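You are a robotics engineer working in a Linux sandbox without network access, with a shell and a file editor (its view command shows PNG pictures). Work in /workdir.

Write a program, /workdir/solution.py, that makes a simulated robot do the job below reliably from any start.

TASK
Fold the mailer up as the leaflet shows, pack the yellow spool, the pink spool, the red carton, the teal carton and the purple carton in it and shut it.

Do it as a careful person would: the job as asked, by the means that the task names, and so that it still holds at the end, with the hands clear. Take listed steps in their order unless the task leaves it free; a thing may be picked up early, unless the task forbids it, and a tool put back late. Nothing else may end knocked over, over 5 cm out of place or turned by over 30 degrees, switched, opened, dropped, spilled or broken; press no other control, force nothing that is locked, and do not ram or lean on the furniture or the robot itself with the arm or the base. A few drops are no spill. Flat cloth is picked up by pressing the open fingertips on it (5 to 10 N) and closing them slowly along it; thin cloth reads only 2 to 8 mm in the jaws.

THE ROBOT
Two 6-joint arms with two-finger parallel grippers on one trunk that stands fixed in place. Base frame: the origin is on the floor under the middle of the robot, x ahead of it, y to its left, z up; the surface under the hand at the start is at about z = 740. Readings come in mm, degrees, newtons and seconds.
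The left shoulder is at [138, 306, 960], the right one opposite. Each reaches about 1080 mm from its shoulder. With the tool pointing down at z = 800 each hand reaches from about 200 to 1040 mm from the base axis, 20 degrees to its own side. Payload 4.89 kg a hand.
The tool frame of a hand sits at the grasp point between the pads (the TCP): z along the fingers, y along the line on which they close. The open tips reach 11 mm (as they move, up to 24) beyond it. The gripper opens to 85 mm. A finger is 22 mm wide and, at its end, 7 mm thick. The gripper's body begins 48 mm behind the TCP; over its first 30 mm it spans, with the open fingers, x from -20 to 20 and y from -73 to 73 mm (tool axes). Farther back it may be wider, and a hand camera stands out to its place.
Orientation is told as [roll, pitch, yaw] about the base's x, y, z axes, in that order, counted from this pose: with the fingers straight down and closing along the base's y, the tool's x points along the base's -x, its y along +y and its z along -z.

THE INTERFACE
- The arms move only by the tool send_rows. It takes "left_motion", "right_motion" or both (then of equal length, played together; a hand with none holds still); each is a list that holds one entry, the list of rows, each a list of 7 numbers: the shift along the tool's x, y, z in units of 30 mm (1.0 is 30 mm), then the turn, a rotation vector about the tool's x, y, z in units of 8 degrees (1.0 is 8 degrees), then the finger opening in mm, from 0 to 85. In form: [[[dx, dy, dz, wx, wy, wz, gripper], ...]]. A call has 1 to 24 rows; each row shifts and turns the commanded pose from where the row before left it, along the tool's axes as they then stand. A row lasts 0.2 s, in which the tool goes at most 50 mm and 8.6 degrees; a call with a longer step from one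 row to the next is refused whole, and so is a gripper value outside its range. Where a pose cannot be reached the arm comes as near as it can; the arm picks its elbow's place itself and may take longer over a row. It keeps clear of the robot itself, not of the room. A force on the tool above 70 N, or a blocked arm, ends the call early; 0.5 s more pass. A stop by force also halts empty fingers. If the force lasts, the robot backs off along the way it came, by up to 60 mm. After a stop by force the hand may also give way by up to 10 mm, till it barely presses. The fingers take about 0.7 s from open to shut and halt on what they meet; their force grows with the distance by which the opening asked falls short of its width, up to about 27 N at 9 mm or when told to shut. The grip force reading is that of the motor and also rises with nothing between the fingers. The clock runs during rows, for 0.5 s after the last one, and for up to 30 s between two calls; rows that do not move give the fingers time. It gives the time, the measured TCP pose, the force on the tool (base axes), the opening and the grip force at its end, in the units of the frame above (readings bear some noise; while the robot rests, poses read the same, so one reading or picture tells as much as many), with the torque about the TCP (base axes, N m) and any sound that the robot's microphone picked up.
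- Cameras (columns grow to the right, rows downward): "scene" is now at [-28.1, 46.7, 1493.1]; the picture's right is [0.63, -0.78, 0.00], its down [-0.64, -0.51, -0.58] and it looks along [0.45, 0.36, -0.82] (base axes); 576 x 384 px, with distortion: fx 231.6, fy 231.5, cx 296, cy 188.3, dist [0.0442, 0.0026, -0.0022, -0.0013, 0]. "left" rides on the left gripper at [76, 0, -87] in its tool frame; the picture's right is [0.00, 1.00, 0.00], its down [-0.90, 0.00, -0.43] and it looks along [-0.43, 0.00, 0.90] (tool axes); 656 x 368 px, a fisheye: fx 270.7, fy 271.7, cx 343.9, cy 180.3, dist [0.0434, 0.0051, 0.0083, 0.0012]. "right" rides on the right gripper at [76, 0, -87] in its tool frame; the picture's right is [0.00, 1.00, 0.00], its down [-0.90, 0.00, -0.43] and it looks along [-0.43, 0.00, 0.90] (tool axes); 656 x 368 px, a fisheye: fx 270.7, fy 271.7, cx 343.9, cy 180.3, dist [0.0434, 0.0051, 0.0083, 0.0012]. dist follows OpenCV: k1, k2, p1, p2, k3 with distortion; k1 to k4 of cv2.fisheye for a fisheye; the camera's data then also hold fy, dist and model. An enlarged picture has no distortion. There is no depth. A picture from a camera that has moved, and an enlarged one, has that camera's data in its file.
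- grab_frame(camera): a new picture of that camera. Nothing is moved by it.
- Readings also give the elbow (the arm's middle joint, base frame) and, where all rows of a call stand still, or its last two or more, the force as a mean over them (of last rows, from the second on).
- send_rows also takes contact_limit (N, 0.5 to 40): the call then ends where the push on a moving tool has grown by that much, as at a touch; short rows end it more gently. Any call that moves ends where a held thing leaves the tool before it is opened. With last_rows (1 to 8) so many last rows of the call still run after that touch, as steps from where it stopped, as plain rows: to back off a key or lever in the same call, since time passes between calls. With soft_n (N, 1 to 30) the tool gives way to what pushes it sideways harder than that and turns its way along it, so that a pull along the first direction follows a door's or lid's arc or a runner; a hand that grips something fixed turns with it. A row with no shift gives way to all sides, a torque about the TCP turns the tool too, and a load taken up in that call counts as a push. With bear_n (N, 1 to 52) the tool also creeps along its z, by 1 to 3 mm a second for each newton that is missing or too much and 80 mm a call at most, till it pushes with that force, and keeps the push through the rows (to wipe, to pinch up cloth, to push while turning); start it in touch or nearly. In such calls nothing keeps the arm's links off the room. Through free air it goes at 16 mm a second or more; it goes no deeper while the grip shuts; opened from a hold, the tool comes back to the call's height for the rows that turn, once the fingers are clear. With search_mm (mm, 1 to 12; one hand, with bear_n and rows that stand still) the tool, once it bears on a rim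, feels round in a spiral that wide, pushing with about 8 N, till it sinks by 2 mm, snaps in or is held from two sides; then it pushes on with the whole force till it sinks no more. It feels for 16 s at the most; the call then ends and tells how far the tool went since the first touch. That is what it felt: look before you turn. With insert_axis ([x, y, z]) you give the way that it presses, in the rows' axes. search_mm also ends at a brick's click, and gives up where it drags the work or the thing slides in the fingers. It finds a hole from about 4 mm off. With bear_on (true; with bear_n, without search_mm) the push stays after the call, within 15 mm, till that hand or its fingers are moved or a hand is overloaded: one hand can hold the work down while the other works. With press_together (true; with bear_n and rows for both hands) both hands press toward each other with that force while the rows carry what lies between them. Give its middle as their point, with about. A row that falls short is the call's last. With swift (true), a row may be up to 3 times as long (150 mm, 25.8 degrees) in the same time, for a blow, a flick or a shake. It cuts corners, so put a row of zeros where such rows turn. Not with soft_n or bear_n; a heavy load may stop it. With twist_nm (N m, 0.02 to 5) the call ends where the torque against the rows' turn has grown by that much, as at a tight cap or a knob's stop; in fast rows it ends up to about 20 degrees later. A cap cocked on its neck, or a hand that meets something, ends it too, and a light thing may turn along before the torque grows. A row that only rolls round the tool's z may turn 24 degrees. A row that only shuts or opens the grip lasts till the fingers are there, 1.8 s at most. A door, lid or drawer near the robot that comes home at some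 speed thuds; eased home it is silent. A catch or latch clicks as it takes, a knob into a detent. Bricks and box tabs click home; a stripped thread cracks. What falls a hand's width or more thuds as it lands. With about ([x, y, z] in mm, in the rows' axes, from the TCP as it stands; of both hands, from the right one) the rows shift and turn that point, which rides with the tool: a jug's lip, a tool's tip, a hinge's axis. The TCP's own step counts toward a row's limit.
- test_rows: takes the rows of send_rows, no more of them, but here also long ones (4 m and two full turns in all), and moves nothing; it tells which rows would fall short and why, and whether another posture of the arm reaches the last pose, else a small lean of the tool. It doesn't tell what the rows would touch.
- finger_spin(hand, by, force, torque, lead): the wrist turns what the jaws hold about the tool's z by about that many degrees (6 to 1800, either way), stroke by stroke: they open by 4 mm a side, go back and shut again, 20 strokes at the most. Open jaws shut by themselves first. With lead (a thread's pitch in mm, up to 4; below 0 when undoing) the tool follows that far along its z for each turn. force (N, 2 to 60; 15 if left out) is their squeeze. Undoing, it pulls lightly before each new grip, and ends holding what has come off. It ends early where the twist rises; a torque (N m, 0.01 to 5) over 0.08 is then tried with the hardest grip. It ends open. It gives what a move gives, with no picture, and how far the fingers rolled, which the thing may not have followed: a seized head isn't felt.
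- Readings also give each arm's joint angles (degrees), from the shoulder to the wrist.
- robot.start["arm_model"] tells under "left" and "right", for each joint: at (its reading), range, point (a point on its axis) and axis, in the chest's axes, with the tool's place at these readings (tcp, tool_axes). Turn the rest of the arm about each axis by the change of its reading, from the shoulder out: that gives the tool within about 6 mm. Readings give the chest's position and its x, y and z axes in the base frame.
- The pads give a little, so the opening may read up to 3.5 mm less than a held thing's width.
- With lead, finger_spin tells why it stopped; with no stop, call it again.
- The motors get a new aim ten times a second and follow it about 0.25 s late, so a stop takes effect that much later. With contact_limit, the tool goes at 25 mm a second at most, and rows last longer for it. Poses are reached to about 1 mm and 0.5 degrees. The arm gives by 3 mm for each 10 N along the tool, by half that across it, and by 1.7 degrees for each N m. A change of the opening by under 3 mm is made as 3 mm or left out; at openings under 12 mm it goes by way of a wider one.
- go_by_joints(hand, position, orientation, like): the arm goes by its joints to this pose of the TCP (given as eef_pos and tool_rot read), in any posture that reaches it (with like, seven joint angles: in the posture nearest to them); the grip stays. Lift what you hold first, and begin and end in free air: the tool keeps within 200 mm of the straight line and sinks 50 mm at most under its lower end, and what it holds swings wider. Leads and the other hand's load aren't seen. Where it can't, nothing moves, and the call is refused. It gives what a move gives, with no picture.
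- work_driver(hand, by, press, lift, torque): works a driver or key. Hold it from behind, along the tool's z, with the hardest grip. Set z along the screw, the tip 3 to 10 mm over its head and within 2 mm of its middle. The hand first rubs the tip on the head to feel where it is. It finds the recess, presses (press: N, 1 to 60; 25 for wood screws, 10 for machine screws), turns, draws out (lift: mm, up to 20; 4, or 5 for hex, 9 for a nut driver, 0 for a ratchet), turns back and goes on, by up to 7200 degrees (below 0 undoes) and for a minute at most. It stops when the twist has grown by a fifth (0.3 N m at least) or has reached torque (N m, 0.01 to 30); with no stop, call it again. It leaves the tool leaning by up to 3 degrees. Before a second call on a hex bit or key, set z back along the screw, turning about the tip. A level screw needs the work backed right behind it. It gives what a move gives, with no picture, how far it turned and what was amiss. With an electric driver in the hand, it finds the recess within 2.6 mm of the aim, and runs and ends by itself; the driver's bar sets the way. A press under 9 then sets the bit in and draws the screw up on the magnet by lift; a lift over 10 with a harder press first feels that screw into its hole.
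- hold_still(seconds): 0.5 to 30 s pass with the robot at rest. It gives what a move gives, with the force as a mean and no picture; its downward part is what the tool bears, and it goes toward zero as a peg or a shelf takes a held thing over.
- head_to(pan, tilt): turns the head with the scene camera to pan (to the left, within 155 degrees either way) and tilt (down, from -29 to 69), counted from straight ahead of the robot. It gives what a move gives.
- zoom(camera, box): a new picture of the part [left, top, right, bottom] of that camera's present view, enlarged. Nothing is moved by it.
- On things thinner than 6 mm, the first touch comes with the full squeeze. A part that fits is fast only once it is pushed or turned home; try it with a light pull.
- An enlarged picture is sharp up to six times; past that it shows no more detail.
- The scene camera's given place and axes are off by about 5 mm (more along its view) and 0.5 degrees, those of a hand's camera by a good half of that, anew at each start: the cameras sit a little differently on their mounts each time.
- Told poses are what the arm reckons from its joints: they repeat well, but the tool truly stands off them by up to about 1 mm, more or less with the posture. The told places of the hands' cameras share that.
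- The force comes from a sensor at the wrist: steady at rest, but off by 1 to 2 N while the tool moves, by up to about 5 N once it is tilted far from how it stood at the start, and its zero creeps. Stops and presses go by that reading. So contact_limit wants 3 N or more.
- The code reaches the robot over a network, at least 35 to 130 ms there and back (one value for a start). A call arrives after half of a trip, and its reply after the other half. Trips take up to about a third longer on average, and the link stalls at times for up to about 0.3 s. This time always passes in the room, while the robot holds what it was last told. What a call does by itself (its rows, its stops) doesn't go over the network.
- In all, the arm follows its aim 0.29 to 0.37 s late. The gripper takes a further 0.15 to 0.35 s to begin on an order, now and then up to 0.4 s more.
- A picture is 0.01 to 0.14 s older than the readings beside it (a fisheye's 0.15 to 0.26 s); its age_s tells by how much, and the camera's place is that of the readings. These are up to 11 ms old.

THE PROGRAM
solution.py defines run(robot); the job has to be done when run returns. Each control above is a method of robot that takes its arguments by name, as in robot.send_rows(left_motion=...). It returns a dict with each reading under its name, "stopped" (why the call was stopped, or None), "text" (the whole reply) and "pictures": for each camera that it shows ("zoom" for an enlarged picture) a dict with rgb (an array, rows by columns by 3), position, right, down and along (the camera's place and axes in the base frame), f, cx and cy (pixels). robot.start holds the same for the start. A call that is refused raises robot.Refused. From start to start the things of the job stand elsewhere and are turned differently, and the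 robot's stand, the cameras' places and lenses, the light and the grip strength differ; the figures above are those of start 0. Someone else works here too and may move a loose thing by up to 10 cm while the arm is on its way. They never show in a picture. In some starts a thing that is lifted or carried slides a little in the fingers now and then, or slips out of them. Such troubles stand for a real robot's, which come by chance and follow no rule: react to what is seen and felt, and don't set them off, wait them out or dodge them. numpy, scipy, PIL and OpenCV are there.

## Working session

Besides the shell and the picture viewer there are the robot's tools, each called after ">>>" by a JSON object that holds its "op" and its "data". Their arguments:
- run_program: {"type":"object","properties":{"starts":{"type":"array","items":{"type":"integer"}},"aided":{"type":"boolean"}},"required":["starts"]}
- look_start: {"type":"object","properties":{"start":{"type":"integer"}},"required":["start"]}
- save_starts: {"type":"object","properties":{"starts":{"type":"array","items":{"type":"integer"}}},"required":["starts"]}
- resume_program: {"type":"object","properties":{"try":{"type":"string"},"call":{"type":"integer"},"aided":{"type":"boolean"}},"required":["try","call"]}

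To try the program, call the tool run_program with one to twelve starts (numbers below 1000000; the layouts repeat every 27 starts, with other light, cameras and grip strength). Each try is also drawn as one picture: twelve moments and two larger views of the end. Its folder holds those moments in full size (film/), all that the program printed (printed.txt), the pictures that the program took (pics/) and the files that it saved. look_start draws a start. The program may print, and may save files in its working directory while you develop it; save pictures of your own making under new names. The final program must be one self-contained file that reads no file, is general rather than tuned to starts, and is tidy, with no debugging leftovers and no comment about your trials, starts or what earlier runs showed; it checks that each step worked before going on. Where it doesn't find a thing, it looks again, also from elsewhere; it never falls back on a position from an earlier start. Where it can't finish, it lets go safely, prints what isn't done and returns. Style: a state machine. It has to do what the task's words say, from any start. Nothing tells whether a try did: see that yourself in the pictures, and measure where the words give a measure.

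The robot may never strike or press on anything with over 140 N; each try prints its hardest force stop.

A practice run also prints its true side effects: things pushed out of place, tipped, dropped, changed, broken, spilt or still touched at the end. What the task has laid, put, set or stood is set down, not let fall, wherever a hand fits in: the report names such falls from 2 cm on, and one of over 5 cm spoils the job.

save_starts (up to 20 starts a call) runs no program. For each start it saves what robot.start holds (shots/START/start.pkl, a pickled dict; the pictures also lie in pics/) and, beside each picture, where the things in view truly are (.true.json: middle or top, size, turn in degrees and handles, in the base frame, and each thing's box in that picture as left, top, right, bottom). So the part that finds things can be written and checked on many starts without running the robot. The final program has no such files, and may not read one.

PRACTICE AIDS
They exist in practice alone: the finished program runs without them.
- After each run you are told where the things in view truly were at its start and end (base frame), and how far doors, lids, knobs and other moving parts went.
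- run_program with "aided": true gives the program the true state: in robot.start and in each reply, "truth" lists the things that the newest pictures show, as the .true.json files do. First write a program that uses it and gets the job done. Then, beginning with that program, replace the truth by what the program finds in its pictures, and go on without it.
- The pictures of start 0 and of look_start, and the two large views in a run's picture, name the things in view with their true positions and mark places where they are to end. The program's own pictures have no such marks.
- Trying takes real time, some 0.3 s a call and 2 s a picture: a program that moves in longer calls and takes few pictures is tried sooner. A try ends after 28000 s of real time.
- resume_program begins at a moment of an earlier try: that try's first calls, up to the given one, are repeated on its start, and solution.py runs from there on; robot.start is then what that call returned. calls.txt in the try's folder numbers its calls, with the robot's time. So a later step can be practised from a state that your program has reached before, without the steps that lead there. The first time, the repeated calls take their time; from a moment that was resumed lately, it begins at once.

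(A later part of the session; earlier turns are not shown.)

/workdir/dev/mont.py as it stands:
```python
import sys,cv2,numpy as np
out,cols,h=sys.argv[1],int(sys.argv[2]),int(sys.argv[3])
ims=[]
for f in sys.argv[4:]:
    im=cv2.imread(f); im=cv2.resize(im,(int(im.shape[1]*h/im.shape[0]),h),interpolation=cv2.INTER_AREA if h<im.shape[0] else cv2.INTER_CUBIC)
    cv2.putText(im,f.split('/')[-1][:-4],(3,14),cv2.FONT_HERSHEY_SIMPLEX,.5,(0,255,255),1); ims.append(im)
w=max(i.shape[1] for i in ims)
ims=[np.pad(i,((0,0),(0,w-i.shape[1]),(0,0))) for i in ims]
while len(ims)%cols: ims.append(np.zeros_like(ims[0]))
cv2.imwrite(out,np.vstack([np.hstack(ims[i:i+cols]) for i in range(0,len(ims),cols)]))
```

```bash
cd /workdir; dev/sm 058; python3 dev/mont.py /tmp/m.png 4 300 $(for s in 219 220 222 226 227 229 232 233 234 235 105 110; do ls runs/058_start$s/film/* | tail -1; done); ls runs/058_start220/film
```

```text
== 058_start105 |  bw=87 fw=89 iw=91 lbe=89 lfe=90 llw=90 ls=90 lid=92 lf=87 rbe=89 rfe=90 rlw=92 rs=90 wt=88
     !! FAILED shut_lid the hand does not bear on the front wall
     Trouble trying to shut the lid: the hand does not bear on the front wall.
     stop 37 set_down:1707 stopped in row 3 (right hand): the force on the tool changed by as muc
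     stop 173 stand_side:1233 stopped in row 7 (left hand): the force on the tool changed by as much
     stop 197 stand_side:1233 stopped in row 6 (right hand): the force on the tool changed by as muc
     stop 383 set_down:1707 stopped in row 12 (right hand): the force on the tool changed by as mu
== 058_start110 |  bw=87 fw=89 iw=94 lbe=90 lfe=90 llw=92 ls=90 lid=90 lf=89 rbe=89 rfe=90 rlw=91 rs=90 wt=85
     stop 35 set_down:1707 stopped in row 3 (right hand): the force on the tool changed by as muc
     stop 155 stand_side:1233 stopped in row 6 (left hand): the force on the tool changed by as much
     stop 179 stand_side:1233 stopped in row 6 (right hand): the force on the tool changed by as muc
== 058_start219 |  bw=87 fw=89 iw=91 lbe=89 lfe=90 llw=92 ls=90 lid=90 lf=89 rbe=89 rfe=90 rlw=92 rs=90 wt=88
     stop 34 set_down:1707 stopped in row 3 (right hand): the force on the tool changed by as muc
     stop 186 stand_side:1233 stopped in row 7 (left hand): the force on the tool changed by as much
     stop 210 stand_side:1233 stopped in row 6 (right hand): the force on the tool changed by as muc
== 058_start220 |  bw=40 fw=89 iw=87 lbe=94 lfe=90 llw=93 ls=90 lf=50 rbe=95 rfe=90 rlw=90 rs=90 wt=92
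     !! FAILED crease_wing the card has sprung back
     !! FAILED pack_item stopped in row 9 (right hand): the held thing left the tool; the commanded pose is now the measured one
     !! FAILED pick the teal carton cannot be gripped
     !! FAILED put_aside the teal carton cannot be gripped
     !! FAILED arrange the teal carton cannot be gripped
     !! FAILED pick the teal carton cannot be gripped
     !! FAILED put_aside the teal carton cannot be gripped
     !! FAILED arrange the teal carton cannot be gripped
     !! FAILED pick the teal carton cannot be gripped
     !! FAILED put_aside the teal carton cannot be gripped
     !! FAILED arrange the teal carton cannot be gripped
     !! FAILED pick the teal carton cannot be gripped
     !! FAILED put_aside the teal carton cannot be gripped
     !! FAILED arrange the teal carton cannot be gripped
     !! FAILED pick the teal carton cannot be gripped
     !! FAILED put_aside the teal carton cannot be gripped
     !! FAILED arrange the teal carton cannot be gripped
     Trouble trying to crease the wings: the card has sprung back.
     Trouble trying to pack the things: stopped in row 9 (right hand): the held thing left the tool; the commanded pose is now the measured one.
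     Trouble trying to make room to work: the teal carton cannot be gripped.
     Trouble trying to make room to work: the teal carton cannot be gripped.
     Trouble trying to make room to work: the teal carton cannot be gripped.
     Trouble trying to make room to work: the teal carton cannot be gripped.
     Trouble trying to make room to work: the teal carton cannot be gripped.
     Not done: pack the things, shut the lid.
     stop 194 stand_side:1233 stopped in row 6 (left hand): the force on the tool changed by as much
     stop 218 stand_side:1233 stopped in row 6 (right hand): the force on the tool changed by as muc
     stop 402 set_down:1707 stopped in row 12 (right hand): the force on the tool changed by as mu
== 058_start222 |  bw=87 fw=89 iw=89 lbe=89 lfe=90 llw=93 ls=90 lid=90 lf=89 rbe=89 rfe=90 rlw=91 rs=90 wt=90
     stop 156 stand_side:1233 stopped in row 6 (left hand): the force on the tool changed by as much
     stop 180 stand_side:1233 stopped in row 6 (right hand): the force on the tool changed by as muc
     stop 371 set_down:1707 stopped in row 12 (right hand): the force on the tool changed by as mu
== 058_start226 |  bw=87 fw=89 iw=93 lbe=89 lfe=90 llw=93 ls=90 lid=92 lf=88 rbe=89 rfe=90 rlw=92 rs=90 wt=86
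     stop 35 set_down:1707 stopped in row 3 (right hand): the force on the tool changed by as muc
     stop 50 set_down:1707 stopped in row 3 (right hand): the force on the tool changed by as muc
     stop 172 stand_side:1233 stopped in row 6 (left hand): the force on the tool changed by as much
     stop 196 stand_side:1233 stopped in row 6 (right hand): the force on the tool changed by as muc
== 058_start227 |  bw=87 fw=89 iw=91 lbe=89 lfe=90 llw=90 ls=89 lid=92 lf=88 rbe=89 rfe=90 rlw=93 rs=89 wt=88
     !! FAILED fold_front the inner wall is not under the finger
     !! FAILED fold_back the hand does not bear on the front wall
     Trouble trying to roll over the front wall and lock its tabs: the inner wall is not under the finger.
     Trouble trying to fold up the back wall: the hand does not bear on the front wall.
     stop 50 set_down:1707 stopped in row 3 (right hand): the force on the tool changed by as muc
     stop 180 stand_side:1233 stopped in row 6 (left hand): the force on the tool changed by as much
     stop 204 stand_side:1233 stopped in row 6 (right hand): the force on the tool changed by as muc
     stop 416 set_down:1707 stopped in row 12 (right hand): the force on the tool changed by as mu
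== 058_start229 |  bw=87 fw=89 iw=90 lbe=89 lfe=90 llw=92 ls=90 lid=93 lf=87 rbe=89 rfe=90 rlw=91 rs=90 wt=89
     stop 37 set_down:1707 stopped in row 3 (right hand): the force on the tool changed by as muc
     stop 51 set_down:1707 stopped in row 3 (right hand): the force on the tool changed by as muc
     stop 168 stand_side:1233 stopped in row 6 (left hand): the force on the tool changed by as much
     stop 192 stand_side:1233 stopped in row 6 (right hand): the force on the tool changed by as muc
     stop 360 set_down:1707 stopped in row 12 (left hand): the force on the tool changed by as muc
     stop 407 set_down:1707 stopped in row 12 (left hand): the force on the tool changed by as muc
     stop 423 set_down:1707 stopped in row 12 (left hand): the force on the tool changed by as muc
== 058_start232 |  bw=87 fw=89 iw=93 lbe=89 lfe=90 llw=91 ls=90 lid=92 lf=87 rbe=89 rfe=90 rlw=91 rs=90 wt=86
     stop 31 set_down:1707 stopped in row 3 (left hand): the force on the tool changed by as much
     stop 151 stand_side:1233 stopped in row 6 (left hand): the force on the tool changed by as much
     stop 175 stand_side:1233 stopped in row 6 (right hand): the force on the tool changed by as muc
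     stop 375 set_down:1707 stopped in row 12 (left hand): the force on the tool changed by as muc
     stop 391 set_down:1707 stopped in row 12 (left hand): the force on the tool changed by as muc
== 058_start233 |  bw=87 fw=89 iw=90 lbe=89 lfe=90 llw=91 ls=89 lid=92 lf=87 rbe=89 rfe=90 rlw=91 rs=89 wt=90
     stop 213 stand_side:1233 stopped in row 6 (left hand): the force on the tool changed by as much
     stop 237 stand_side:1233 stopped in row 6 (right hand): the force on the tool changed by as muc
     stop 399 set_down:1707 stopped in row 12 (right hand): the force on the tool changed by as mu
     stop 415 set_down:1707 stopped in row 12 (right hand): the force on the tool changed by as mu
     stop 436 set_down:1707 stopped in row 12 (left hand): the force on the tool changed by as muc
== 058_start234 |  bw=87 fw=89 iw=87 lbe=89 lfe=90 llw=93 ls=90 lid=91 lf=88 rbe=89 rfe=90 rlw=92 rs=90 wt=92
     stop 178 stand_side:1233 stopped in row 6 (left hand): the force on the tool changed by as much
     stop 202 stand_side:1233 stopped in row 6 (right hand): the force on the tool changed by as muc
== 058_start235 |  bw=87 fw=89 iw=91 lbe=89 lfe=90 llw=94 ls=89 lid=93 lf=87 rbe=89 rfe=90 rlw=94 rs=89 wt=88
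     stop 236 stand_side:1233 stopped in row 6 (left hand): the force on the tool changed by as much
     stop 260 stand_side:1233 stopped in row 6 (right hand): the force on the tool changed by as muc
     stop 411 set_down:1707 stopped in row 12 (left hand): the force on the tool changed by as muc
     stop 462 set_down:1707 stopped in row 12 (left hand): the force on the tool changed by as muc
     stop 479 set_down:1707 stopped in row 12 (left hand): the force on the tool changed by as muc
00_0s.png
01_76s.png
02_124s.png
03_211s.png
04_317s.png
05_488s.png
06_675s.png
07_802s.png
08_864s.png
09_907s.png
10_926s.png
11_992s.png
```

View /tmp/m.png

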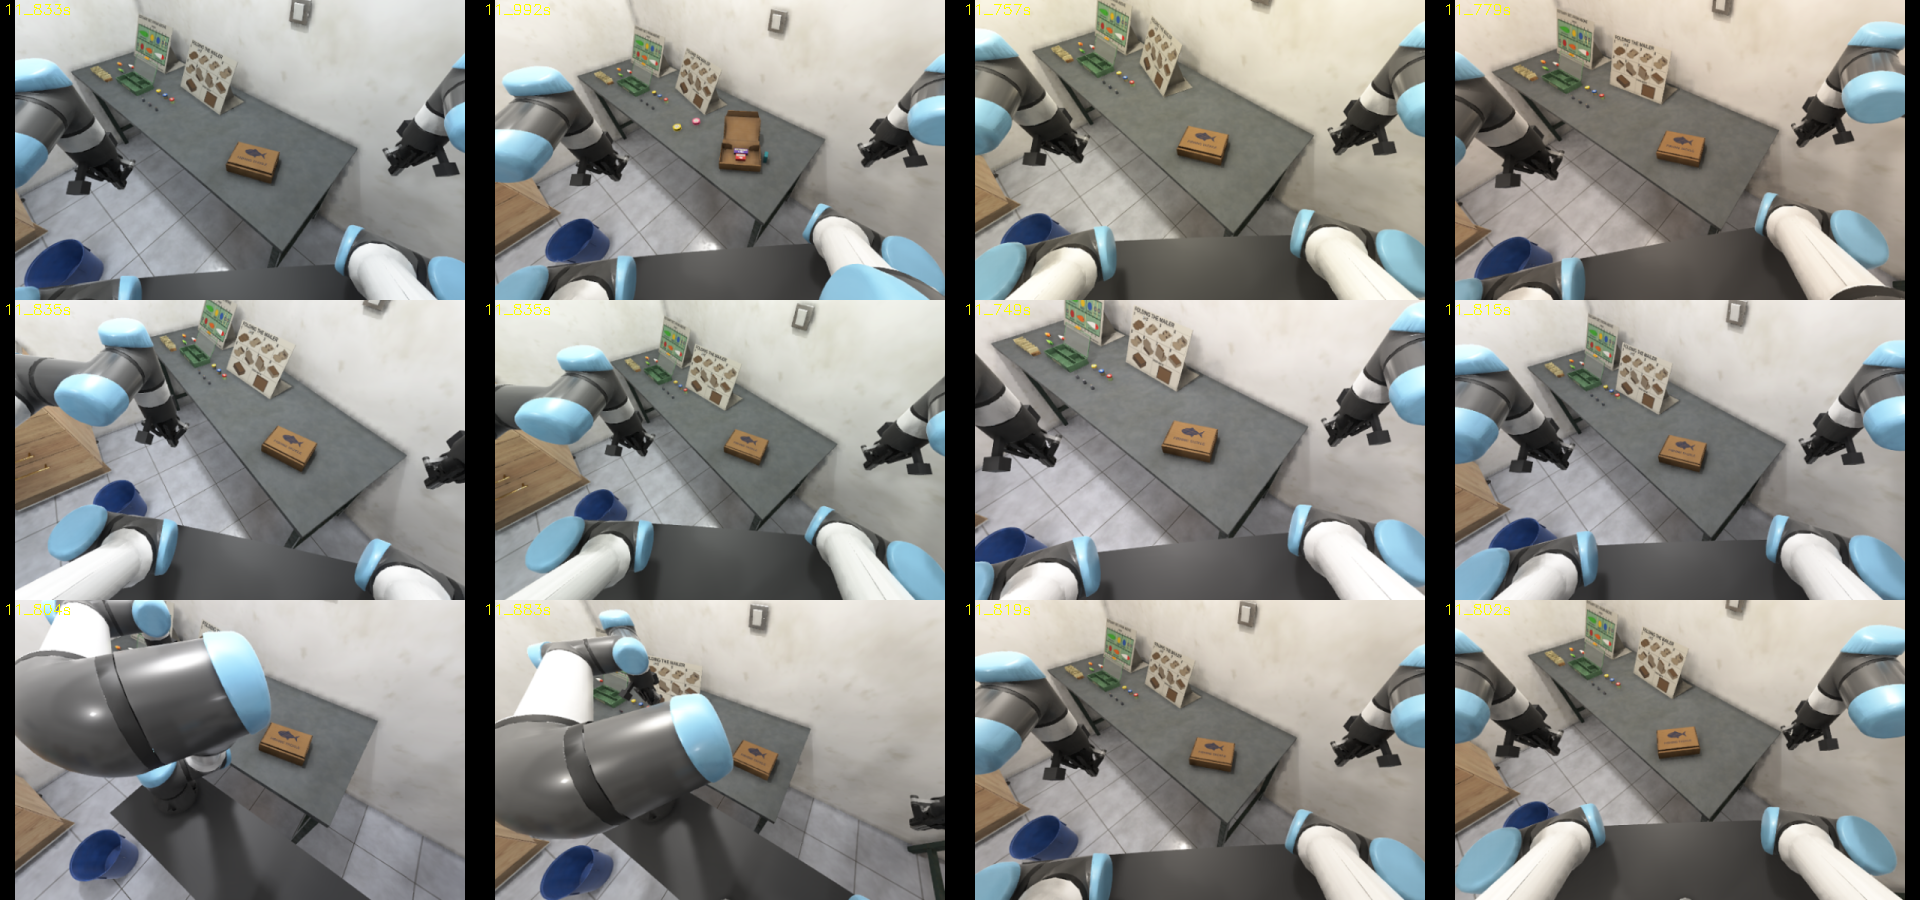

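```bash
cd /workdir && grep -n "^##\|^!!" runs/058_start220/log.txt | sed -n 8,50p; dev/lg 058 220 408 450 230
```

```text
40:## pick teal carton call 39 t 124.3 cpu 65
46:## search_item teal carton call 44 t 138.5 cpu 66
62:## arrange call 60 t 165.1 cpu 74
64:## put_aside purple carton call 62 t 165.1 cpu 75
65:## pick purple carton call 62 t 165.1 cpu 81
81:## arrange call 75 t 194.4 cpu 84
83:## slide call 77 t 194.4 cpu 84
93:## arrange call 96 t 213.2 cpu 86
95:## slide call 99 t 213.2 cpu 87
104:## arrange call 113 t 227.5 cpu 88
106:## calibrate call 116 t 227.5 cpu 89
118:## fold_side call 129 t 263.6 cpu 92
136:## fold_side call 153 t 300.4 cpu 93
152:## fold_ears call 175 t 331.6 cpu 95
169:## fold_ears call 199 t 369.1 cpu 98
186:## fold_front call 223 t 407.0 cpu 100
220:## crease_wing call 262 t 472.0 cpu 102
239:!! FAILED crease_wing the card has sprung back
242:## arrange call 289 t 516.1 cpu 105
244:## crease_wing call 292 t 516.1 cpu 105
256:## crease_wing call 310 t 540.4 cpu 108
273:## crease_flap call 333 t 575.3 cpu 110
289:## fold_back call 355 t 605.5 cpu 113
302:## pack_item call 372 t 634.0 cpu 115
303:## pick purple carton call 372 t 634.0 cpu 115
322:## pack_item call 389 t 663.0 cpu 116
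323:## pick red carton call 389 t 663.0 cpu 116
341:## pack_item call 405 t 688.0 cpu 118
342:## pick teal carton call 405 t 688.0 cpu 118
353:!! FAILED pack_item stopped in row 9 (right hand): the held thing left the tool; the commanded pose is now the measured one
356:## arrange call 416 t 707.7 cpu 119
358:## search_item teal carton call 418 t 707.7 cpu 119
359:## put_aside teal carton call 421 t 707.7 cpu 122
360:## pick teal carton call 421 t 707.7 cpu 128
371:!! FAILED pick the teal carton cannot be gripped
372:!! FAILED put_aside the teal carton cannot be gripped
373:!! FAILED arrange the teal carton cannot be gripped
376:## arrange call 433 t 744.6 cpu 130
378:## put_aside teal carton call 435 t 744.6 cpu 131
379:## pick teal carton call 435 t 744.6 cpu 137
392:## search_item teal carton call 447 t 780.0 cpu 139
401:!! FAILED pick the teal carton cannot be gripped
402:!! FAILED put_aside the teal carton cannot be gripped
 408 693.7 pick:1664 r[235. 34.8 22.8] F[0.6 -0.9 1.1] w74.5 | bw=40 fw=89 iw=87 rbe=95 rfe=90 rlw=90 rs=90 wt=92 
 fit teal carton right [596. -356. 88.] 0.81 [1. 0.]
 410 694.9 pick:1668 r[234.2 34.6 22.9] F[0.6 -0.5 0.5] w74.5 | bw=40 fw=89 iw=87 rbe=95 rfe=90 rlw=90 rs=90 wt=92 
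 411 696.6 pick:1669 r[234.3 34.2 -0.9] F[0.7 -0.7 0.4] w74.5 | bw=40 fw=89 iw=87 rbe=95 rfe=90 rlw=90 rs=90 wt=92 
 412 699.0 pick:1671 r[234.3 34.2 -0.7] F[0.6 -0.8 0.4] w51.3 | bw=40 fw=89 iw=87 rbe=95 rfe=90 rlw=90 rs=90 wt=92 
 413 699.9 pick:1674 r[234.1 34. 11.1] F[0.4 -0.1 -0.4] w51.3 | bw=40 fw=89 iw=87 rbe=95 rfe=90 rlw=90 rs=90 wt=92 
 items teal[596. -356. 88.]e[2. -1.]
 414 702.4 carry:1699 r[7. -32.5 58.1] F[0.9 0. 0.] w47.3 | bw=40 fw=89 iw=87 lfe=90 ls=90 rbe=95 rfe=90 rs=90 wt=92 stopped in row 9 (right hand): the held thing left the tool; the comma 
!! FAILED pack_item stopped in row 9 (right hand): the held thing left the tool
 415 704.5 let_go:1503 l[-377.3 -329.4 298.3] F[0.2 -0.3 -0.9] w0.0 | bw=40 fw=89 iw=87 lfe=90 ls=90 rbe=95 rfe=90 rs=90 wt=92 
 416 707.7 let_go:1503 r[6.8 -32.4 100.] F[0.6 -0.3 -0.2] w69.3 | bw=40 fw=89 iw=87 lfe=90 ls=90 rbe=95 rfe=90 rs=90 wt=92 
## arrange call 416 t 707.7 cpu 119
## search_item teal carton call 418 t 707.7 cpu 119
## put_aside teal carton call 421 t 707.7 cpu 122
## pick teal carton call 421 t 707.7 cpu 128
 422 720.7 pick:1660 r[146.4 26.6 82.] F[0.4 -0.4 0.3] w74.5 | bw=40 fw=89 iw=87 lbe=94 rbe=95 rlw=90 rs=90 wt=92 
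 fit teal carton right [591. -226. 64.] 0.79 [11. 18.]
 424 724.7 pick:1660 r[110.3 12.5 78.6] F[0.2 0.1 0.1] w74.5 | bw=40 fw=89 iw=87 lbe=94 rbe=95 rlw=90 rs=90 wt=92 
 fit teal carton right [592. -253. 168.] 0.46 [12. -9.]
 426 729.5 pick:1660 r[136.5 17.2 78.5] F[0.1 -0.6 -0.3] w74.5 | bw=40 fw=89 iw=87 lbe=94 rbe=95 rlw=90 rs=90 wt=92 
 fit teal carton right [578. -230. 152.] 0.69 [-2. 14.]
 428 734.5 pick:1660 r[116.4 0.3 81.2] F[-0.1 0.5 -0.2] w58.3 | bw=40 fw=89 iw=87 lbe=94 rbe=95 rlw=90 rs=90 wt=92 
 fit teal carton right [594. -253. 168.] 0.43 [14. -9.]
 430 739.4 pick:1660 r[136.3 19.9 78.9] F[-0.1 -0.1 0.1] w74.5 | bw=40 fw=89 iw=87 lbe=94 rbe=95 rlw=90 rs=90 wt=92 
 fit teal carton right [578. -230. 152.] 0.69 [-2. 14.]
!! FAILED pick the teal carton cannot be gripped
!! FAILED put_aside the teal carton cannot be gripped
!! FAILED arrange the teal carton cannot be gripped
 432 742.1 let_go:1503 l[-369. -334.8 308.5] F[0.1 0.1 -0.6] w0.0 | bw=40 fw=89 iw=87 lbe=94 rbe=95 rlw=90 rs=90 wt=92 
 433 744.6 let_go:1503 r[136.5 19.8 99.4] F[0.3 -0.6 -0.4] w85.3 | bw=40 fw=89 iw=87 lf=50 rbe=95 rlw=90 rs=90 wt=92 
## arrange call 433 t 744.6 cpu 130
## put_aside teal carton call 435 t 744.6 cpu 131
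## pick teal carton call 435 t 744.6 cpu 137
 436 753.1 park:1492 l[-368.8 -333.4 290.5] F[0.5 -0. -0.1] w0.0 | bw=40 fw=89 iw=87 lf=50 rbe=95 rlw=90 rs=90 wt=92 
 437 757.6 pick:1660 r[116.2 1.5 79.7] F[0. -0.2 -0.1] w58.3 | bw=40 fw=89 iw=87 lbe=94 rbe=95 rlw=90 rs=90 wt=92 
 fit teal carton right [594. -253. 168.] 0.43 [14. -9.]
 439 762.6 pick:1660 r[136.4 20.2 77.1] F[-0.2 -0.2 0.4] w74.5 | bw=40 fw=89 iw=87 lbe=94 rbe=95 rlw=90 rs=90 wt=92 
 fit teal carton right [577. -230. 152.] 0.69 [-3. 14.]
 441 767.6 pick:1660 r[117. 0.5 80.3] F[0.5 0.7 -0.5] w58.3 | bw=40 fw=89 iw=87 lbe=94 rbe=95 rlw=90 rs=90 wt=92 
 fit teal carton right [594. -253. 168.] 0.43 [14. -9.]
 443 772.6 pick:1660 r[136.2 21.1 77.8] F[-0.8 -0.6 0.3] w74.5 | bw=40 fw=89 iw=87 lbe=94 rbe=95 rlw=90 rs=90 wt=92 
 fit teal carton right [578. -230. 152.] 0.7 [-2. 14.]
 445 777.6 pick:1660 r[116.4 1.9 80.5] F[0.7 0.3 -0.1] w58.3 | bw=40 fw=89 iw=87 lbe=94 rbe=95 rlw=90 rs=90 wt=92 
 fit teal carton right [594. -254. 144.] 0.4 [14. -10.]
 447 780.0 centred:1684 r[116.1 1.3 130.3] F[-0. 0.3 0.] w58.3 | bw=40 fw=89 iw=87 lbe=94 rbe=95 rlw=90 rs=90 wt=92 
## search_item teal carton call 447 t 780.0 cpu 139
```

```bash
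cd /workdir && cat src/c_view.py src/d_fit.py src/e_find.py
```

```text
# ---------------------------------------------------------------- pictures

class View:
    """One picture with its camera, and a mask of the pixels that the robot does not hide."""

    def __init__(self, picture, camera, mount, readings, errors):
        self.camera, self.mount, self.errors, self.lens = camera, mount, errors, picture
        self.rgb = np.asarray(picture["rgb"], np.float32)
        self.told_position = np.array(picture["position"], float)
        self.told_axes = np.array([picture[k] for k in ("right", "down", "along")], float)
        self.white = np.ones(3)
        self.clear = np.ones(self.rgb.shape[:2], np.uint8)
        for hand in HANDS:
            self.hide(hand, readings)

    def placement(self):
        error = self.errors[self.camera]
        turn = spin(self.mount @ error[3:], 1)
        return self.told_position + self.mount @ error[:3], self.told_axes @ turn.T

    def project(self, points):
        position, axes = self.placement()
        x, y, z = np.moveaxis((points - position) @ axes.T, -1, 0)
        lens, k = self.lens, self.lens.get("dist")
        if lens.get("model") == "fisheye":
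            r = np.hypot(x, y) + 1e-9
            t = np.minimum(np.arctan2(r, z), 1.5)
            scale = t * np.polyval([*k[::-1], 1], t * t) / r
            u, v = x * scale, y * scale
        else:
            u, v = np.clip(np.stack([x, y]) / np.maximum(z, 1e-3), -3, 3)
            if k is not None:
                r2 = u * u + v * v
                scale = 1 + r2 * (k[0] + r2 * (k[1] + r2 * k[4]))
                u, v = (u * scale + 2 * k[2] * u * v + k[3] * (r2 + 2 * u * u),
                        v * scale + 2 * k[3] * u * v + k[2] * (r2 + 2 * v * v))
        return np.stack([u * lens["f"] + lens["cx"], v * lens.get("fy", lens["f"]) + lens["cy"]], -1)

    def hide(self, hand, readings):
        tcp, axes = vec(*readings[f"{hand}_eef_pos"]), from_rpy(readings[f"{hand}_tool_rot"])
        opening = float(np.clip(readings[f"{hand}_gripper_width"], 0, 85))
        balls = arm_balls(hand, tcp, axes, opening)[2]
        if hand == self.camera:
            balls = balls[:11]
            centre = (round(self.lens["cx"]), round(self.lens["cy"]))
            self.clear &= cv2.circle(np.zeros_like(self.clear), centre, round(self.lens["f"] * 1.15), 1, -1)
        position, looking = self.placement()
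        ring = np.linspace(0, 2 * np.pi, 12, endpoint=False)[:, None]
        for *centre, radius in balls:
            ray = centre - position
            if ray @ looking[2] > 0.2 * np.linalg.norm(ray):
                a = np.cross(ray, looking[0])
                b = np.cross(ray, a)
                circle = np.cos(ring) * a / np.linalg.norm(a) + np.sin(ring) * b / np.linalg.norm(b)
                outline = self.project(centre + circle * (radius * 1.2 + (2 if radius < 60 else 15)))
                cv2.fillPoly(self.clear, [np.round(outline).astype(np.int32)], 0)

    def sample(self, image, pixels):
        flat = pixels.reshape(-1, pixels.shape[-2], 2).astype(np.float32)
        values = cv2.remap(image, flat[..., 0], flat[..., 1], cv2.INTER_LINEAR)
        return values.reshape(pixels.shape[:-1] + image.shape[2:])

    def seen(self, pixels):
        return self.sample(self.clear.astype(np.float32), pixels) > 0.99

    def balance(self, points):
        """Takes the colour of the bench, which most of these points show, as grey."""
        pixels = self.project(points)
        colours = self.sample(self.rgb, pixels)[self.seen(pixels)]
        grey = colours[np.ptp(colours, axis=1) < 0.25 * colours.max(1)]
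        if len(grey) > 20:
            self.white = np.median(grey, 0)

    def colours(self):
        """The picture in units of the bench's grey."""
        return cv2.GaussianBlur(self.rgb, (0, 0), 0.6) / self.white.astype(np.float32)


def brownness(colours):
    """About 1 on the card, in light or shade, and 0 on the bench."""
    r, b = colours[..., 0], colours[..., 2]
    return (r - b) / (r + b + 0.15) / 0.28


def is_card(colours):
    r, g, b = np.moveaxis(colours, -1, 0)
    return (brownness(colours) > 0.45) & (g - b > 0.3 * (r - b)) & (g - b < 0.8 * (r - b))


# ---------------------------------------------------------------- fitting the mailer to pictures

RIMS = {name: rim(name, 5) for name in PANELS}


def place_panels(pose, angles):
    frame = Frame(pose)
    return {name: (frame.axes @ turn, frame.point(shift)) for name, (turn, shift) in panel_frames(angles).items()}


def draw_panel(view, image, name, turn, shift):
    corners = np.array([(*p, 0) for p in PANELS[name][3]], float)
    outline = np.concatenate([np.linspace(a, b, 5)[:-1] for a, b in zip(corners, np.roll(corners, -1, 0))])
    for height in (0, THICK / 2, THICK):
        pixels = view.project((outline + Z * height) @ turn.T + shift)
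        cv2.fillPoly(image, [np.round(pixels * 8).astype(np.int32)], 1, shift=3)


def facing_rim(view, name, turn, shift):
    """The rim of the panel's face toward the camera: flat points, pixels, outward normals, pixels per mm."""
    points, along = RIMS[name]
    upper = (view.placement()[0] - shift) @ turn[:, 2] > THICK / 2
    points = points + Z * THICK * upper
    placed = points @ turn.T + shift
    pixels = view.project(placed)
    tangent = view.project(placed + along @ turn.T) - pixels
    normal = tangent[:, ::-1] * (1, -1) / (np.linalg.norm(tangent, axis=1, keepdims=True) + 1e-9)
    scale = view.lens["f"] / np.linalg.norm(placed - view.placement()[0], axis=1)
    return points, pixels, normal * (-1 if upper else 1), scale


def match_outline(view, pose, angles, reach):
    """Pairs points on the model's outline with the card's edge in the picture, up to reach mm away."""
    panels, colours, shape = place_panels(pose, angles), view.colours(), silhouette(view, pose, angles)
    matches, expected = [], 0
    for name, placing in panels.items():
        points, pixels, normal, scale = facing_rim(view, name, *placing)
        step = np.maximum(scale * 0.5, 0.55)[:, None]
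        offsets = np.arange(-2 * reach - 5, 2 * reach + 6) * step
        line = pixels[:, None] + normal[:, None] * offsets[..., None]
        mid, near = 2 * reach + 5, min(2 * reach + 4, 9)
        usable = ((view.sample(shape, line[:, mid + near:]) < 0.1).all(1)
                  & view.seen(line[:, mid - near:mid + near + 1]).all(1))
        expected += usable.sum()
        profile = view.sample(colours, line)
        warmth, brown = profile[..., 0] - profile[..., 2], brownness(profile)
        drop = warmth[:, 2:-6] + warmth[:, 3:-5] - warmth[:, 5:-3] - warmth[:, 6:-2]
        fair = is_card(profile[:, :-8]) & (brown[:, 8:] < 0.8 * brown[:, :-8]) & view.seen(line[:, 8:])
        rows, best = np.arange(len(points)), (drop * fair)[:, 1:-1].argmax(1) + 1
        a, b, c = (drop[rows, best + i] for i in (-1, 0, 1))
        good = usable & fair[rows, best] & (b > 0.08) & (b >= a) & (b >= c)
        offset = (best + 4 - mid + 0.5 * (a - c) / np.minimum(a - 2 * b + c, -1e-6))[:, None] * step
        if good.any():
            matches.append((view, name, points[good], (pixels + normal * offset)[good],
                            (normal / np.maximum(scale, 0.7)[:, None])[good]))
    return matches, expected


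def misfit(matches, pose, angles):
    panels = place_panels(pose, angles)
    return np.concatenate([dot(view.project(points @ panels[name][0].T + panels[name][1]) - found, normal)
                           for view, name, points, found, normal in matches])


def fit_mailer(views, pose, angles, loose=(), cameras=(), reaches=(10, 4, 2)):
    """Refines the pose, the loose creases and the errors of the named cameras.

    Returns the pose, the angles and the share of the outline in view that lies on an edge of card.
    """
    errors = views[0].errors
    values = np.concatenate([pose, [angles[name] for name in loose], *(errors[c] for c in cameras)])
    spread = np.concatenate([[30, 30, 10], [6] * len(loose), *([3, 3, 3, 0.3, 0.3, 0.3] for _ in cameras)])
    prior = np.concatenate([values[:3 + len(loose)], np.zeros(6 * len(cameras))])

    def unpack(v):
        for camera, error in zip(cameras, v[3 + len(loose):].reshape(-1, 6)):
            errors[camera] = error
        return v[:3], {**angles, **dict(zip(loose, v[3:]))}

    for reach in reaches:
        found = [match_outline(view, *unpack(values), reach) for view in views]
        matches = [m for some, _ in found for m in some]
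        if sum(len(m[2]) for m in matches) < 15:
            return pose, angles, 0.0
        for _ in range(4):
            r = misfit(matches, *unpack(values))
            nudges = np.diag(spread * 0.01)
            slope = np.stack([misfit(matches, *unpack(values + n)) - r for n in nudges], 1) / (spread * 0.01)
            weight = 0.5 / (1 + (r / (0.25 * reach)) ** 2)
            normal = slope.T @ (slope * weight[:, None]) + np.diag(spread ** -2.0)
            values = values - np.linalg.solve(normal, slope.T @ (weight * r) + (values - prior) / spread ** 2)
    pose, angles = unpack(values)
    return pose, angles, (abs(misfit(matches, pose, angles)) < 0.75 * reaches[-1]).sum() / sum(count for _, count in found)


def silhouette(view, pose, angles):
    shape = np.zeros(view.clear.shape, np.uint8)
    for name, placing in place_panels(pose, angles).items():
        draw_panel(view, shape, name, *placing)
    return shape.astype(np.float32)


def by_likeness(views, pose, shapes):
    """Sorts sets of crease angles by how much card and how little else they cover. The first wins a near tie."""
    scores = np.zeros(len(shapes))
    for view in views * (len(shapes) > 1):
        votes = np.where(is_card(view.colours()), 1, -1) * view.clear
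        area = (np.linalg.norm(view.placement()[0] - Frame(pose).origin) / view.lens["f"]) ** 2
        scores += [(silhouette(view, pose, angles) * votes).sum() * area for angles in shapes]
    scores[0] += 150 * len(views)
    return [shapes[index] for index in np.argsort(-scores)]


# ---------------------------------------------------------------- finding things

MAP_CELL = 4
MAP = grid(np.arange(100, 1300, MAP_CELL), np.arange(-900, 1000, MAP_CELL), BENCH_Z)
SURROUNDINGS = grid(range(-260, 260, 10), range(-190, 330, 10))
ITEM_HEIGHT = 17
ITEMS = {  # length, width, range of hue
    "yellow spool": (50, 50, (42, 70)),
    "pink spool": (50, 50, (-40, -7)),
    "red carton": (52, 36, (-7, 17)),
    "teal carton": (52, 36, (160, 205)),
    "purple carton": (75, 32, (245, 295)),
}


def stamp(shapes, cell, radius):
    """Draws outlines, given in mm around the middle, into a square image."""
    n = int(radius / cell)
    image = np.zeros((2 * n + 1, 2 * n + 1), np.float32)
    for outline in shapes:
        cv2.fillPoly(image, [np.round((outline[:, :2] / cell + n) * 8).astype(np.int32)], 1, shift=3)
    return image


def correlate(image, kernel):
    return cv2.filter2D(image.astype(np.float32), -1, kernel, borderType=cv2.BORDER_CONSTANT)


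def best_place(total):
    index = np.unravel_index(total.argmax(), total.shape)
    return total[index], index


def outlines(pose, angles):
    """The corners of each panel, in the base frame."""
    return [np.array([(*p, THICK / 2) for p in PANELS[name][3]]) @ turn.T + shift
            for name, (turn, shift) in place_panels(pose, angles).items()]


def search_mailer(view, angles, near, yaws):
    """Looks for the mailer all over the map. Returns its pose and how well that fits, up to 1."""
    pixels, eye = view.project(MAP), view.placement()[0]
    score = np.where(is_card(view.sample(view.colours(), pixels)), 1, -1) * view.seen(pixels)
    guesses = []
    for yaw in yaws:
        cast = [eye + (corners - eye) * (eye[2] - BENCH_Z) / (eye[2] - corners[:, 2:]) - (*near[:2], 0)
                for corners in outlines((*near[:2], yaw), angles)]
        total, index = best_place(correlate(score, stamp(cast, MAP_CELL, 400)))
        guesses.append((total, vec(*MAP[index][:2], yaw)))
    guesses.sort(key=lambda guess: -guess[0])
    best = guesses[0][1]
    fits = []
    for guess in [best] + [pose for _, pose in guesses if abs(wrap(pose[2] - best[2])) > 150][:1]:
        view.balance(Frame(guess).point(SURROUNDINGS))
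        fits.append(fit_mailer([view], guess, angles, reaches=(14, 8, 5)))
    pose, _, share = max(fits, key=lambda fit: fit[2])
    return pose, share


def item_outline(name, yaw):
    length, width, _ = ITEMS[name]
    if length == width:
        return np.array([heading(a) * length / 2 for a in range(0, 360, 20)])
    return vec([1, 1, 0], [-1, 1, 0], [-1, -1, 0], [1, -1, 0]) * (length / 2, width / 2, 0) @ spin(Z, yaw).T


def has_hue(colours, name, tint=0.11):
    hue, saturation, value = np.moveaxis(cv2.cvtColor(colours, cv2.COLOR_RGB2HSV), -1, 0)
    low, high = ITEMS[name][2]
    return ((hue - low) % 360 < high - low) & (saturation > 0.12) & (saturation * value > tint)


def filled_out(mask):
    """The convex hulls of a mask's larger parts, which take in the labels on a thing."""
    hulls = np.zeros(mask.shape, np.uint8)
    joined = ndimage.binary_closing(ndimage.binary_opening(mask, np.ones((3, 3))), np.ones((3, 3)), iterations=8)
    for contour in cv2.findContours(joined.astype(np.uint8), cv2.RETR_EXTERNAL, cv2.CHAIN_APPROX_SIMPLE)[0]:
        if cv2.contourArea(contour) > 150:
            cv2.fillConvexPoly(hulls, cv2.convexHull(contour), 1)
    return hulls > 0


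def fit_item(view, name, near, floor=0.0, span=70):
    """Fits a thing's silhouette to the picture. Returns its pose and how well it fits, up to 1."""
    top = vec(*near[:2], BENCH_Z + floor + ITEM_HEIGHT)
    points = top + grid(range(-span, span + 1), range(-span, span + 1))
    pixels = view.project(points)
    colours, seen = view.sample(view.colours(), pixels), view.seen(pixels)
    own = has_hue(colours, name)
    others = np.any([filled_out(has_hue(colours, other)) for other in ITEMS if other != name], 0)
    light = colours.max(-1)
    ground = np.maximum(ndimage.grey_opening(light, (55, 55)), np.percentile(np.where(seen, light, 1), 55))
    pale = (light > (1.15 if floor else 1.22 * ground + 0.05)) & ~is_card(colours) & ~others
    score = np.select([own, filled_out(own & seen), pale], [1, 0.8, 0.6], -0.8) * seen
    side_score = np.where(others | is_card(colours), np.maximum(score, 0), score)
    eye = view.placement()[0] - top
    shrink = eye[2] / (eye[2] + ITEM_HEIGHT)
    best = None
    for yaw in range(0, 180, 180 if ITEMS[name][0] == ITEMS[name][1] else 4):
        outline = item_outline(name, yaw)
        both = np.concatenate([outline, eye + (outline - eye) * shrink])[:, :2].astype(np.float32)
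        kernel = stamp([cv2.convexHull(both)[:, 0]], 1, 68)
        whole, face = (cv2.GaussianBlur(shape, (0, 0), 2) for shape in (kernel, stamp([outline], 1, 68)))
        total, index = best_place(correlate(score, face) + correlate(side_score, whole - face))
        if best is None or total > best[0]:
            best = total, index, yaw, kernel
    total, index, yaw, kernel = best
    impulse = np.zeros(score.shape, np.float32)
    impulse[index] = 1
    inside = correlate(impulse, kernel[::-1, ::-1].copy()) > 0.5
    around = ndimage.binary_dilation(inside, iterations=12) & ~ndimage.binary_dilation(inside, iterations=4)
    spill = ((own | pale) & seen)[around].mean()
    tinted = min(1, (has_hue(colours, name, 0.08) & seen)[inside].mean() / 0.15)
    return vec(*points[index][:2], yaw), (total / kernel.sum() - spill) * tinted


def find_item(view, name, allowed):
    """The best match for a thing among the map's allowed cells: its pose and how well it fits."""
    pixels = view.project(MAP + Z * ITEM_HEIGHT)
    own = has_hue(view.sample(view.colours(), pixels), name, 0.08) & view.seen(pixels) & allowed
    amount = cv2.blur(own.astype(np.float32), (13, 13))
    fits = [(None, 0.0)]
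    for _ in range(4):
        index = np.unravel_index(amount.argmax(), amount.shape)
        if amount[index] < 0.04:
            break
        fits.append(fit_item(view, name, MAP[index]))
        cv2.circle(amount, (int(index[1]), int(index[0])), 14, 0, -1)
    return max(fits, key=lambda fit: fit[1])


def edge_strength(view, brightness, lines, normal):
    """The typical rise in brightness across each line of points, toward the normal."""
    near, far = view.project(lines - normal * 4), view.project(lines + normal * 4)
    seen = view.seen(near) & view.seen(far)
    rise = np.clip(view.sample(brightness, far) - view.sample(brightness, near), -0.3, 0.3)
    return (rise * seen).sum(-1) / (seen.sum(-1) + 0.3 * seen.shape[-1])


def find_bench(view, pose):
    """A frame at the bench's front right corner (x to the right, y to the wall), and the bench's depth."""
    middle = Frame(pose).point((0, 60, 0))
    brightness = np.log(view.colours()[..., 2] + np.float32(0.1))

    def strongest(yaw, across, along, turned=False):
        axes = spin(Z, yaw)[:, [1, 0, 2] if turned else [0, 1, 2]]
        rises = edge_strength(view, brightness, middle + grid(along, across) @ axes.T, axes[:, 1])
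        return rises.max(), across[rises.argmax()]

    lengthwise, outward = np.arange(-250, 350, 8), np.arange(120, 560, 2)
    yaw = max(np.arange(-170, -10, 1.0), key=lambda a: strongest(a, outward, lengthwise)[0])
    yaw = max(yaw + np.arange(-1, 1.1, 0.25), key=lambda a: strongest(a, outward, lengthwise)[0])
    back = strongest(yaw, outward, lengthwise)[1]
    right = strongest(yaw, np.arange(200, 700, 2), np.arange(back - 550, back - 20, 5), turned=True)[1]
    front = strongest(yaw, np.arange(back - 900, back - 450, 2), np.arange(right - 600, right, 5))[1]
    return Frame((*(middle + spin(Z, yaw) @ (right, front, 0))[:2], yaw)), back - front


def map_mask(shapes):
    """The map's cells inside these outlines."""
    mask = np.zeros(MAP.shape[:2], np.uint8)
    for outline in shapes:
        cells = (outline[:, :2] - MAP[0, 0, :2]) / MAP_CELL
        cv2.fillPoly(mask, [np.round(cells * 8).astype(np.int32)], 1, shift=3)
    return mask > 0


def distance_map(mask):
    """Each cell's distance from the nearest cell of the mask."""
    return ndimage.distance_transform_edt(~mask) * MAP_CELL if mask.any() else np.full(mask.shape, 1e3)


def on_map(values, points):
    cells = np.round((points[..., :2] - MAP[0, 0, :2]) / MAP_CELL).astype(int)
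    return values[np.clip(cells[..., 1], 0, MAP.shape[0] - 1), np.clip(cells[..., 0], 0, MAP.shape[1] - 1)]


def footprint(name, pose):
    return vec(*pose[:2], BENCH_Z) + item_outline(name, pose[2])


class Room:
    """The bench, the wall behind it and whatever stands on it that is no part of the job."""

    def __init__(self, bench, depth):
        self.bench, self.depth = bench, depth
        self.top = self.inset(MAP) > 0
        self.bare = np.zeros(MAP.shape[:2], bool)
        self.tall = self.low = np.full(MAP.shape[:2], 1e3)

    def inset(self, points):
        """How far points lie inside the bench's edges."""
        x, y, _ = np.moveaxis(self.bench.local(points), -1, 0)
        return np.minimum(np.minimum(-x, y), self.depth - y)

    def learn(self, views, known):
        """Whatever is not known and no picture shows as bare bench is an obstacle; the large ones count as tall."""
        self.bare |= distance_map(map_mask(known)) < 22
        for view in views:
            pixels = view.project(MAP)
            colours = view.sample(view.colours(), pixels)
            light = colours.max(-1)
            self.bare |= view.seen(pixels) & (np.ptp(colours, axis=-1) < 0.14 * light) & (abs(light - 0.85) < 0.4)
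        taken = ndimage.binary_opening(~self.bare & (self.inset(MAP) > 16), iterations=1)
        labels, count = ndimage.label(ndimage.binary_closing(taken, iterations=2))
        areas = np.bincount(labels.ravel(), minlength=count + 1) * MAP_CELL ** 2
        self.tall = distance_map(ndimage.binary_fill_holes((labels > 0) & (areas[labels] > 9000)))
        self.low = np.minimum(self.tall, distance_map((labels > 0) & (areas[labels] > 250)))

    def clearance(self, balls):
        """The least distance of an arm's spheres from the wall, the obstacles and the robot's trunk."""
        centres, height = balls[..., :3], balls[..., 2] - BENCH_Z
        distances = (self.depth - 25 - self.bench.local(centres)[..., 1],
                     np.hypot(on_map(self.tall, centres), np.maximum(height - 270, 0)),
                     np.hypot(on_map(self.low, centres), np.maximum(height - 35, 0)),
                     np.hypot(np.maximum(centres[..., 0] - 150, 0), np.maximum(height - 65, 0)))
        return (np.min(distances, 0) - balls[..., 3])[..., :-7].min(-1)
```

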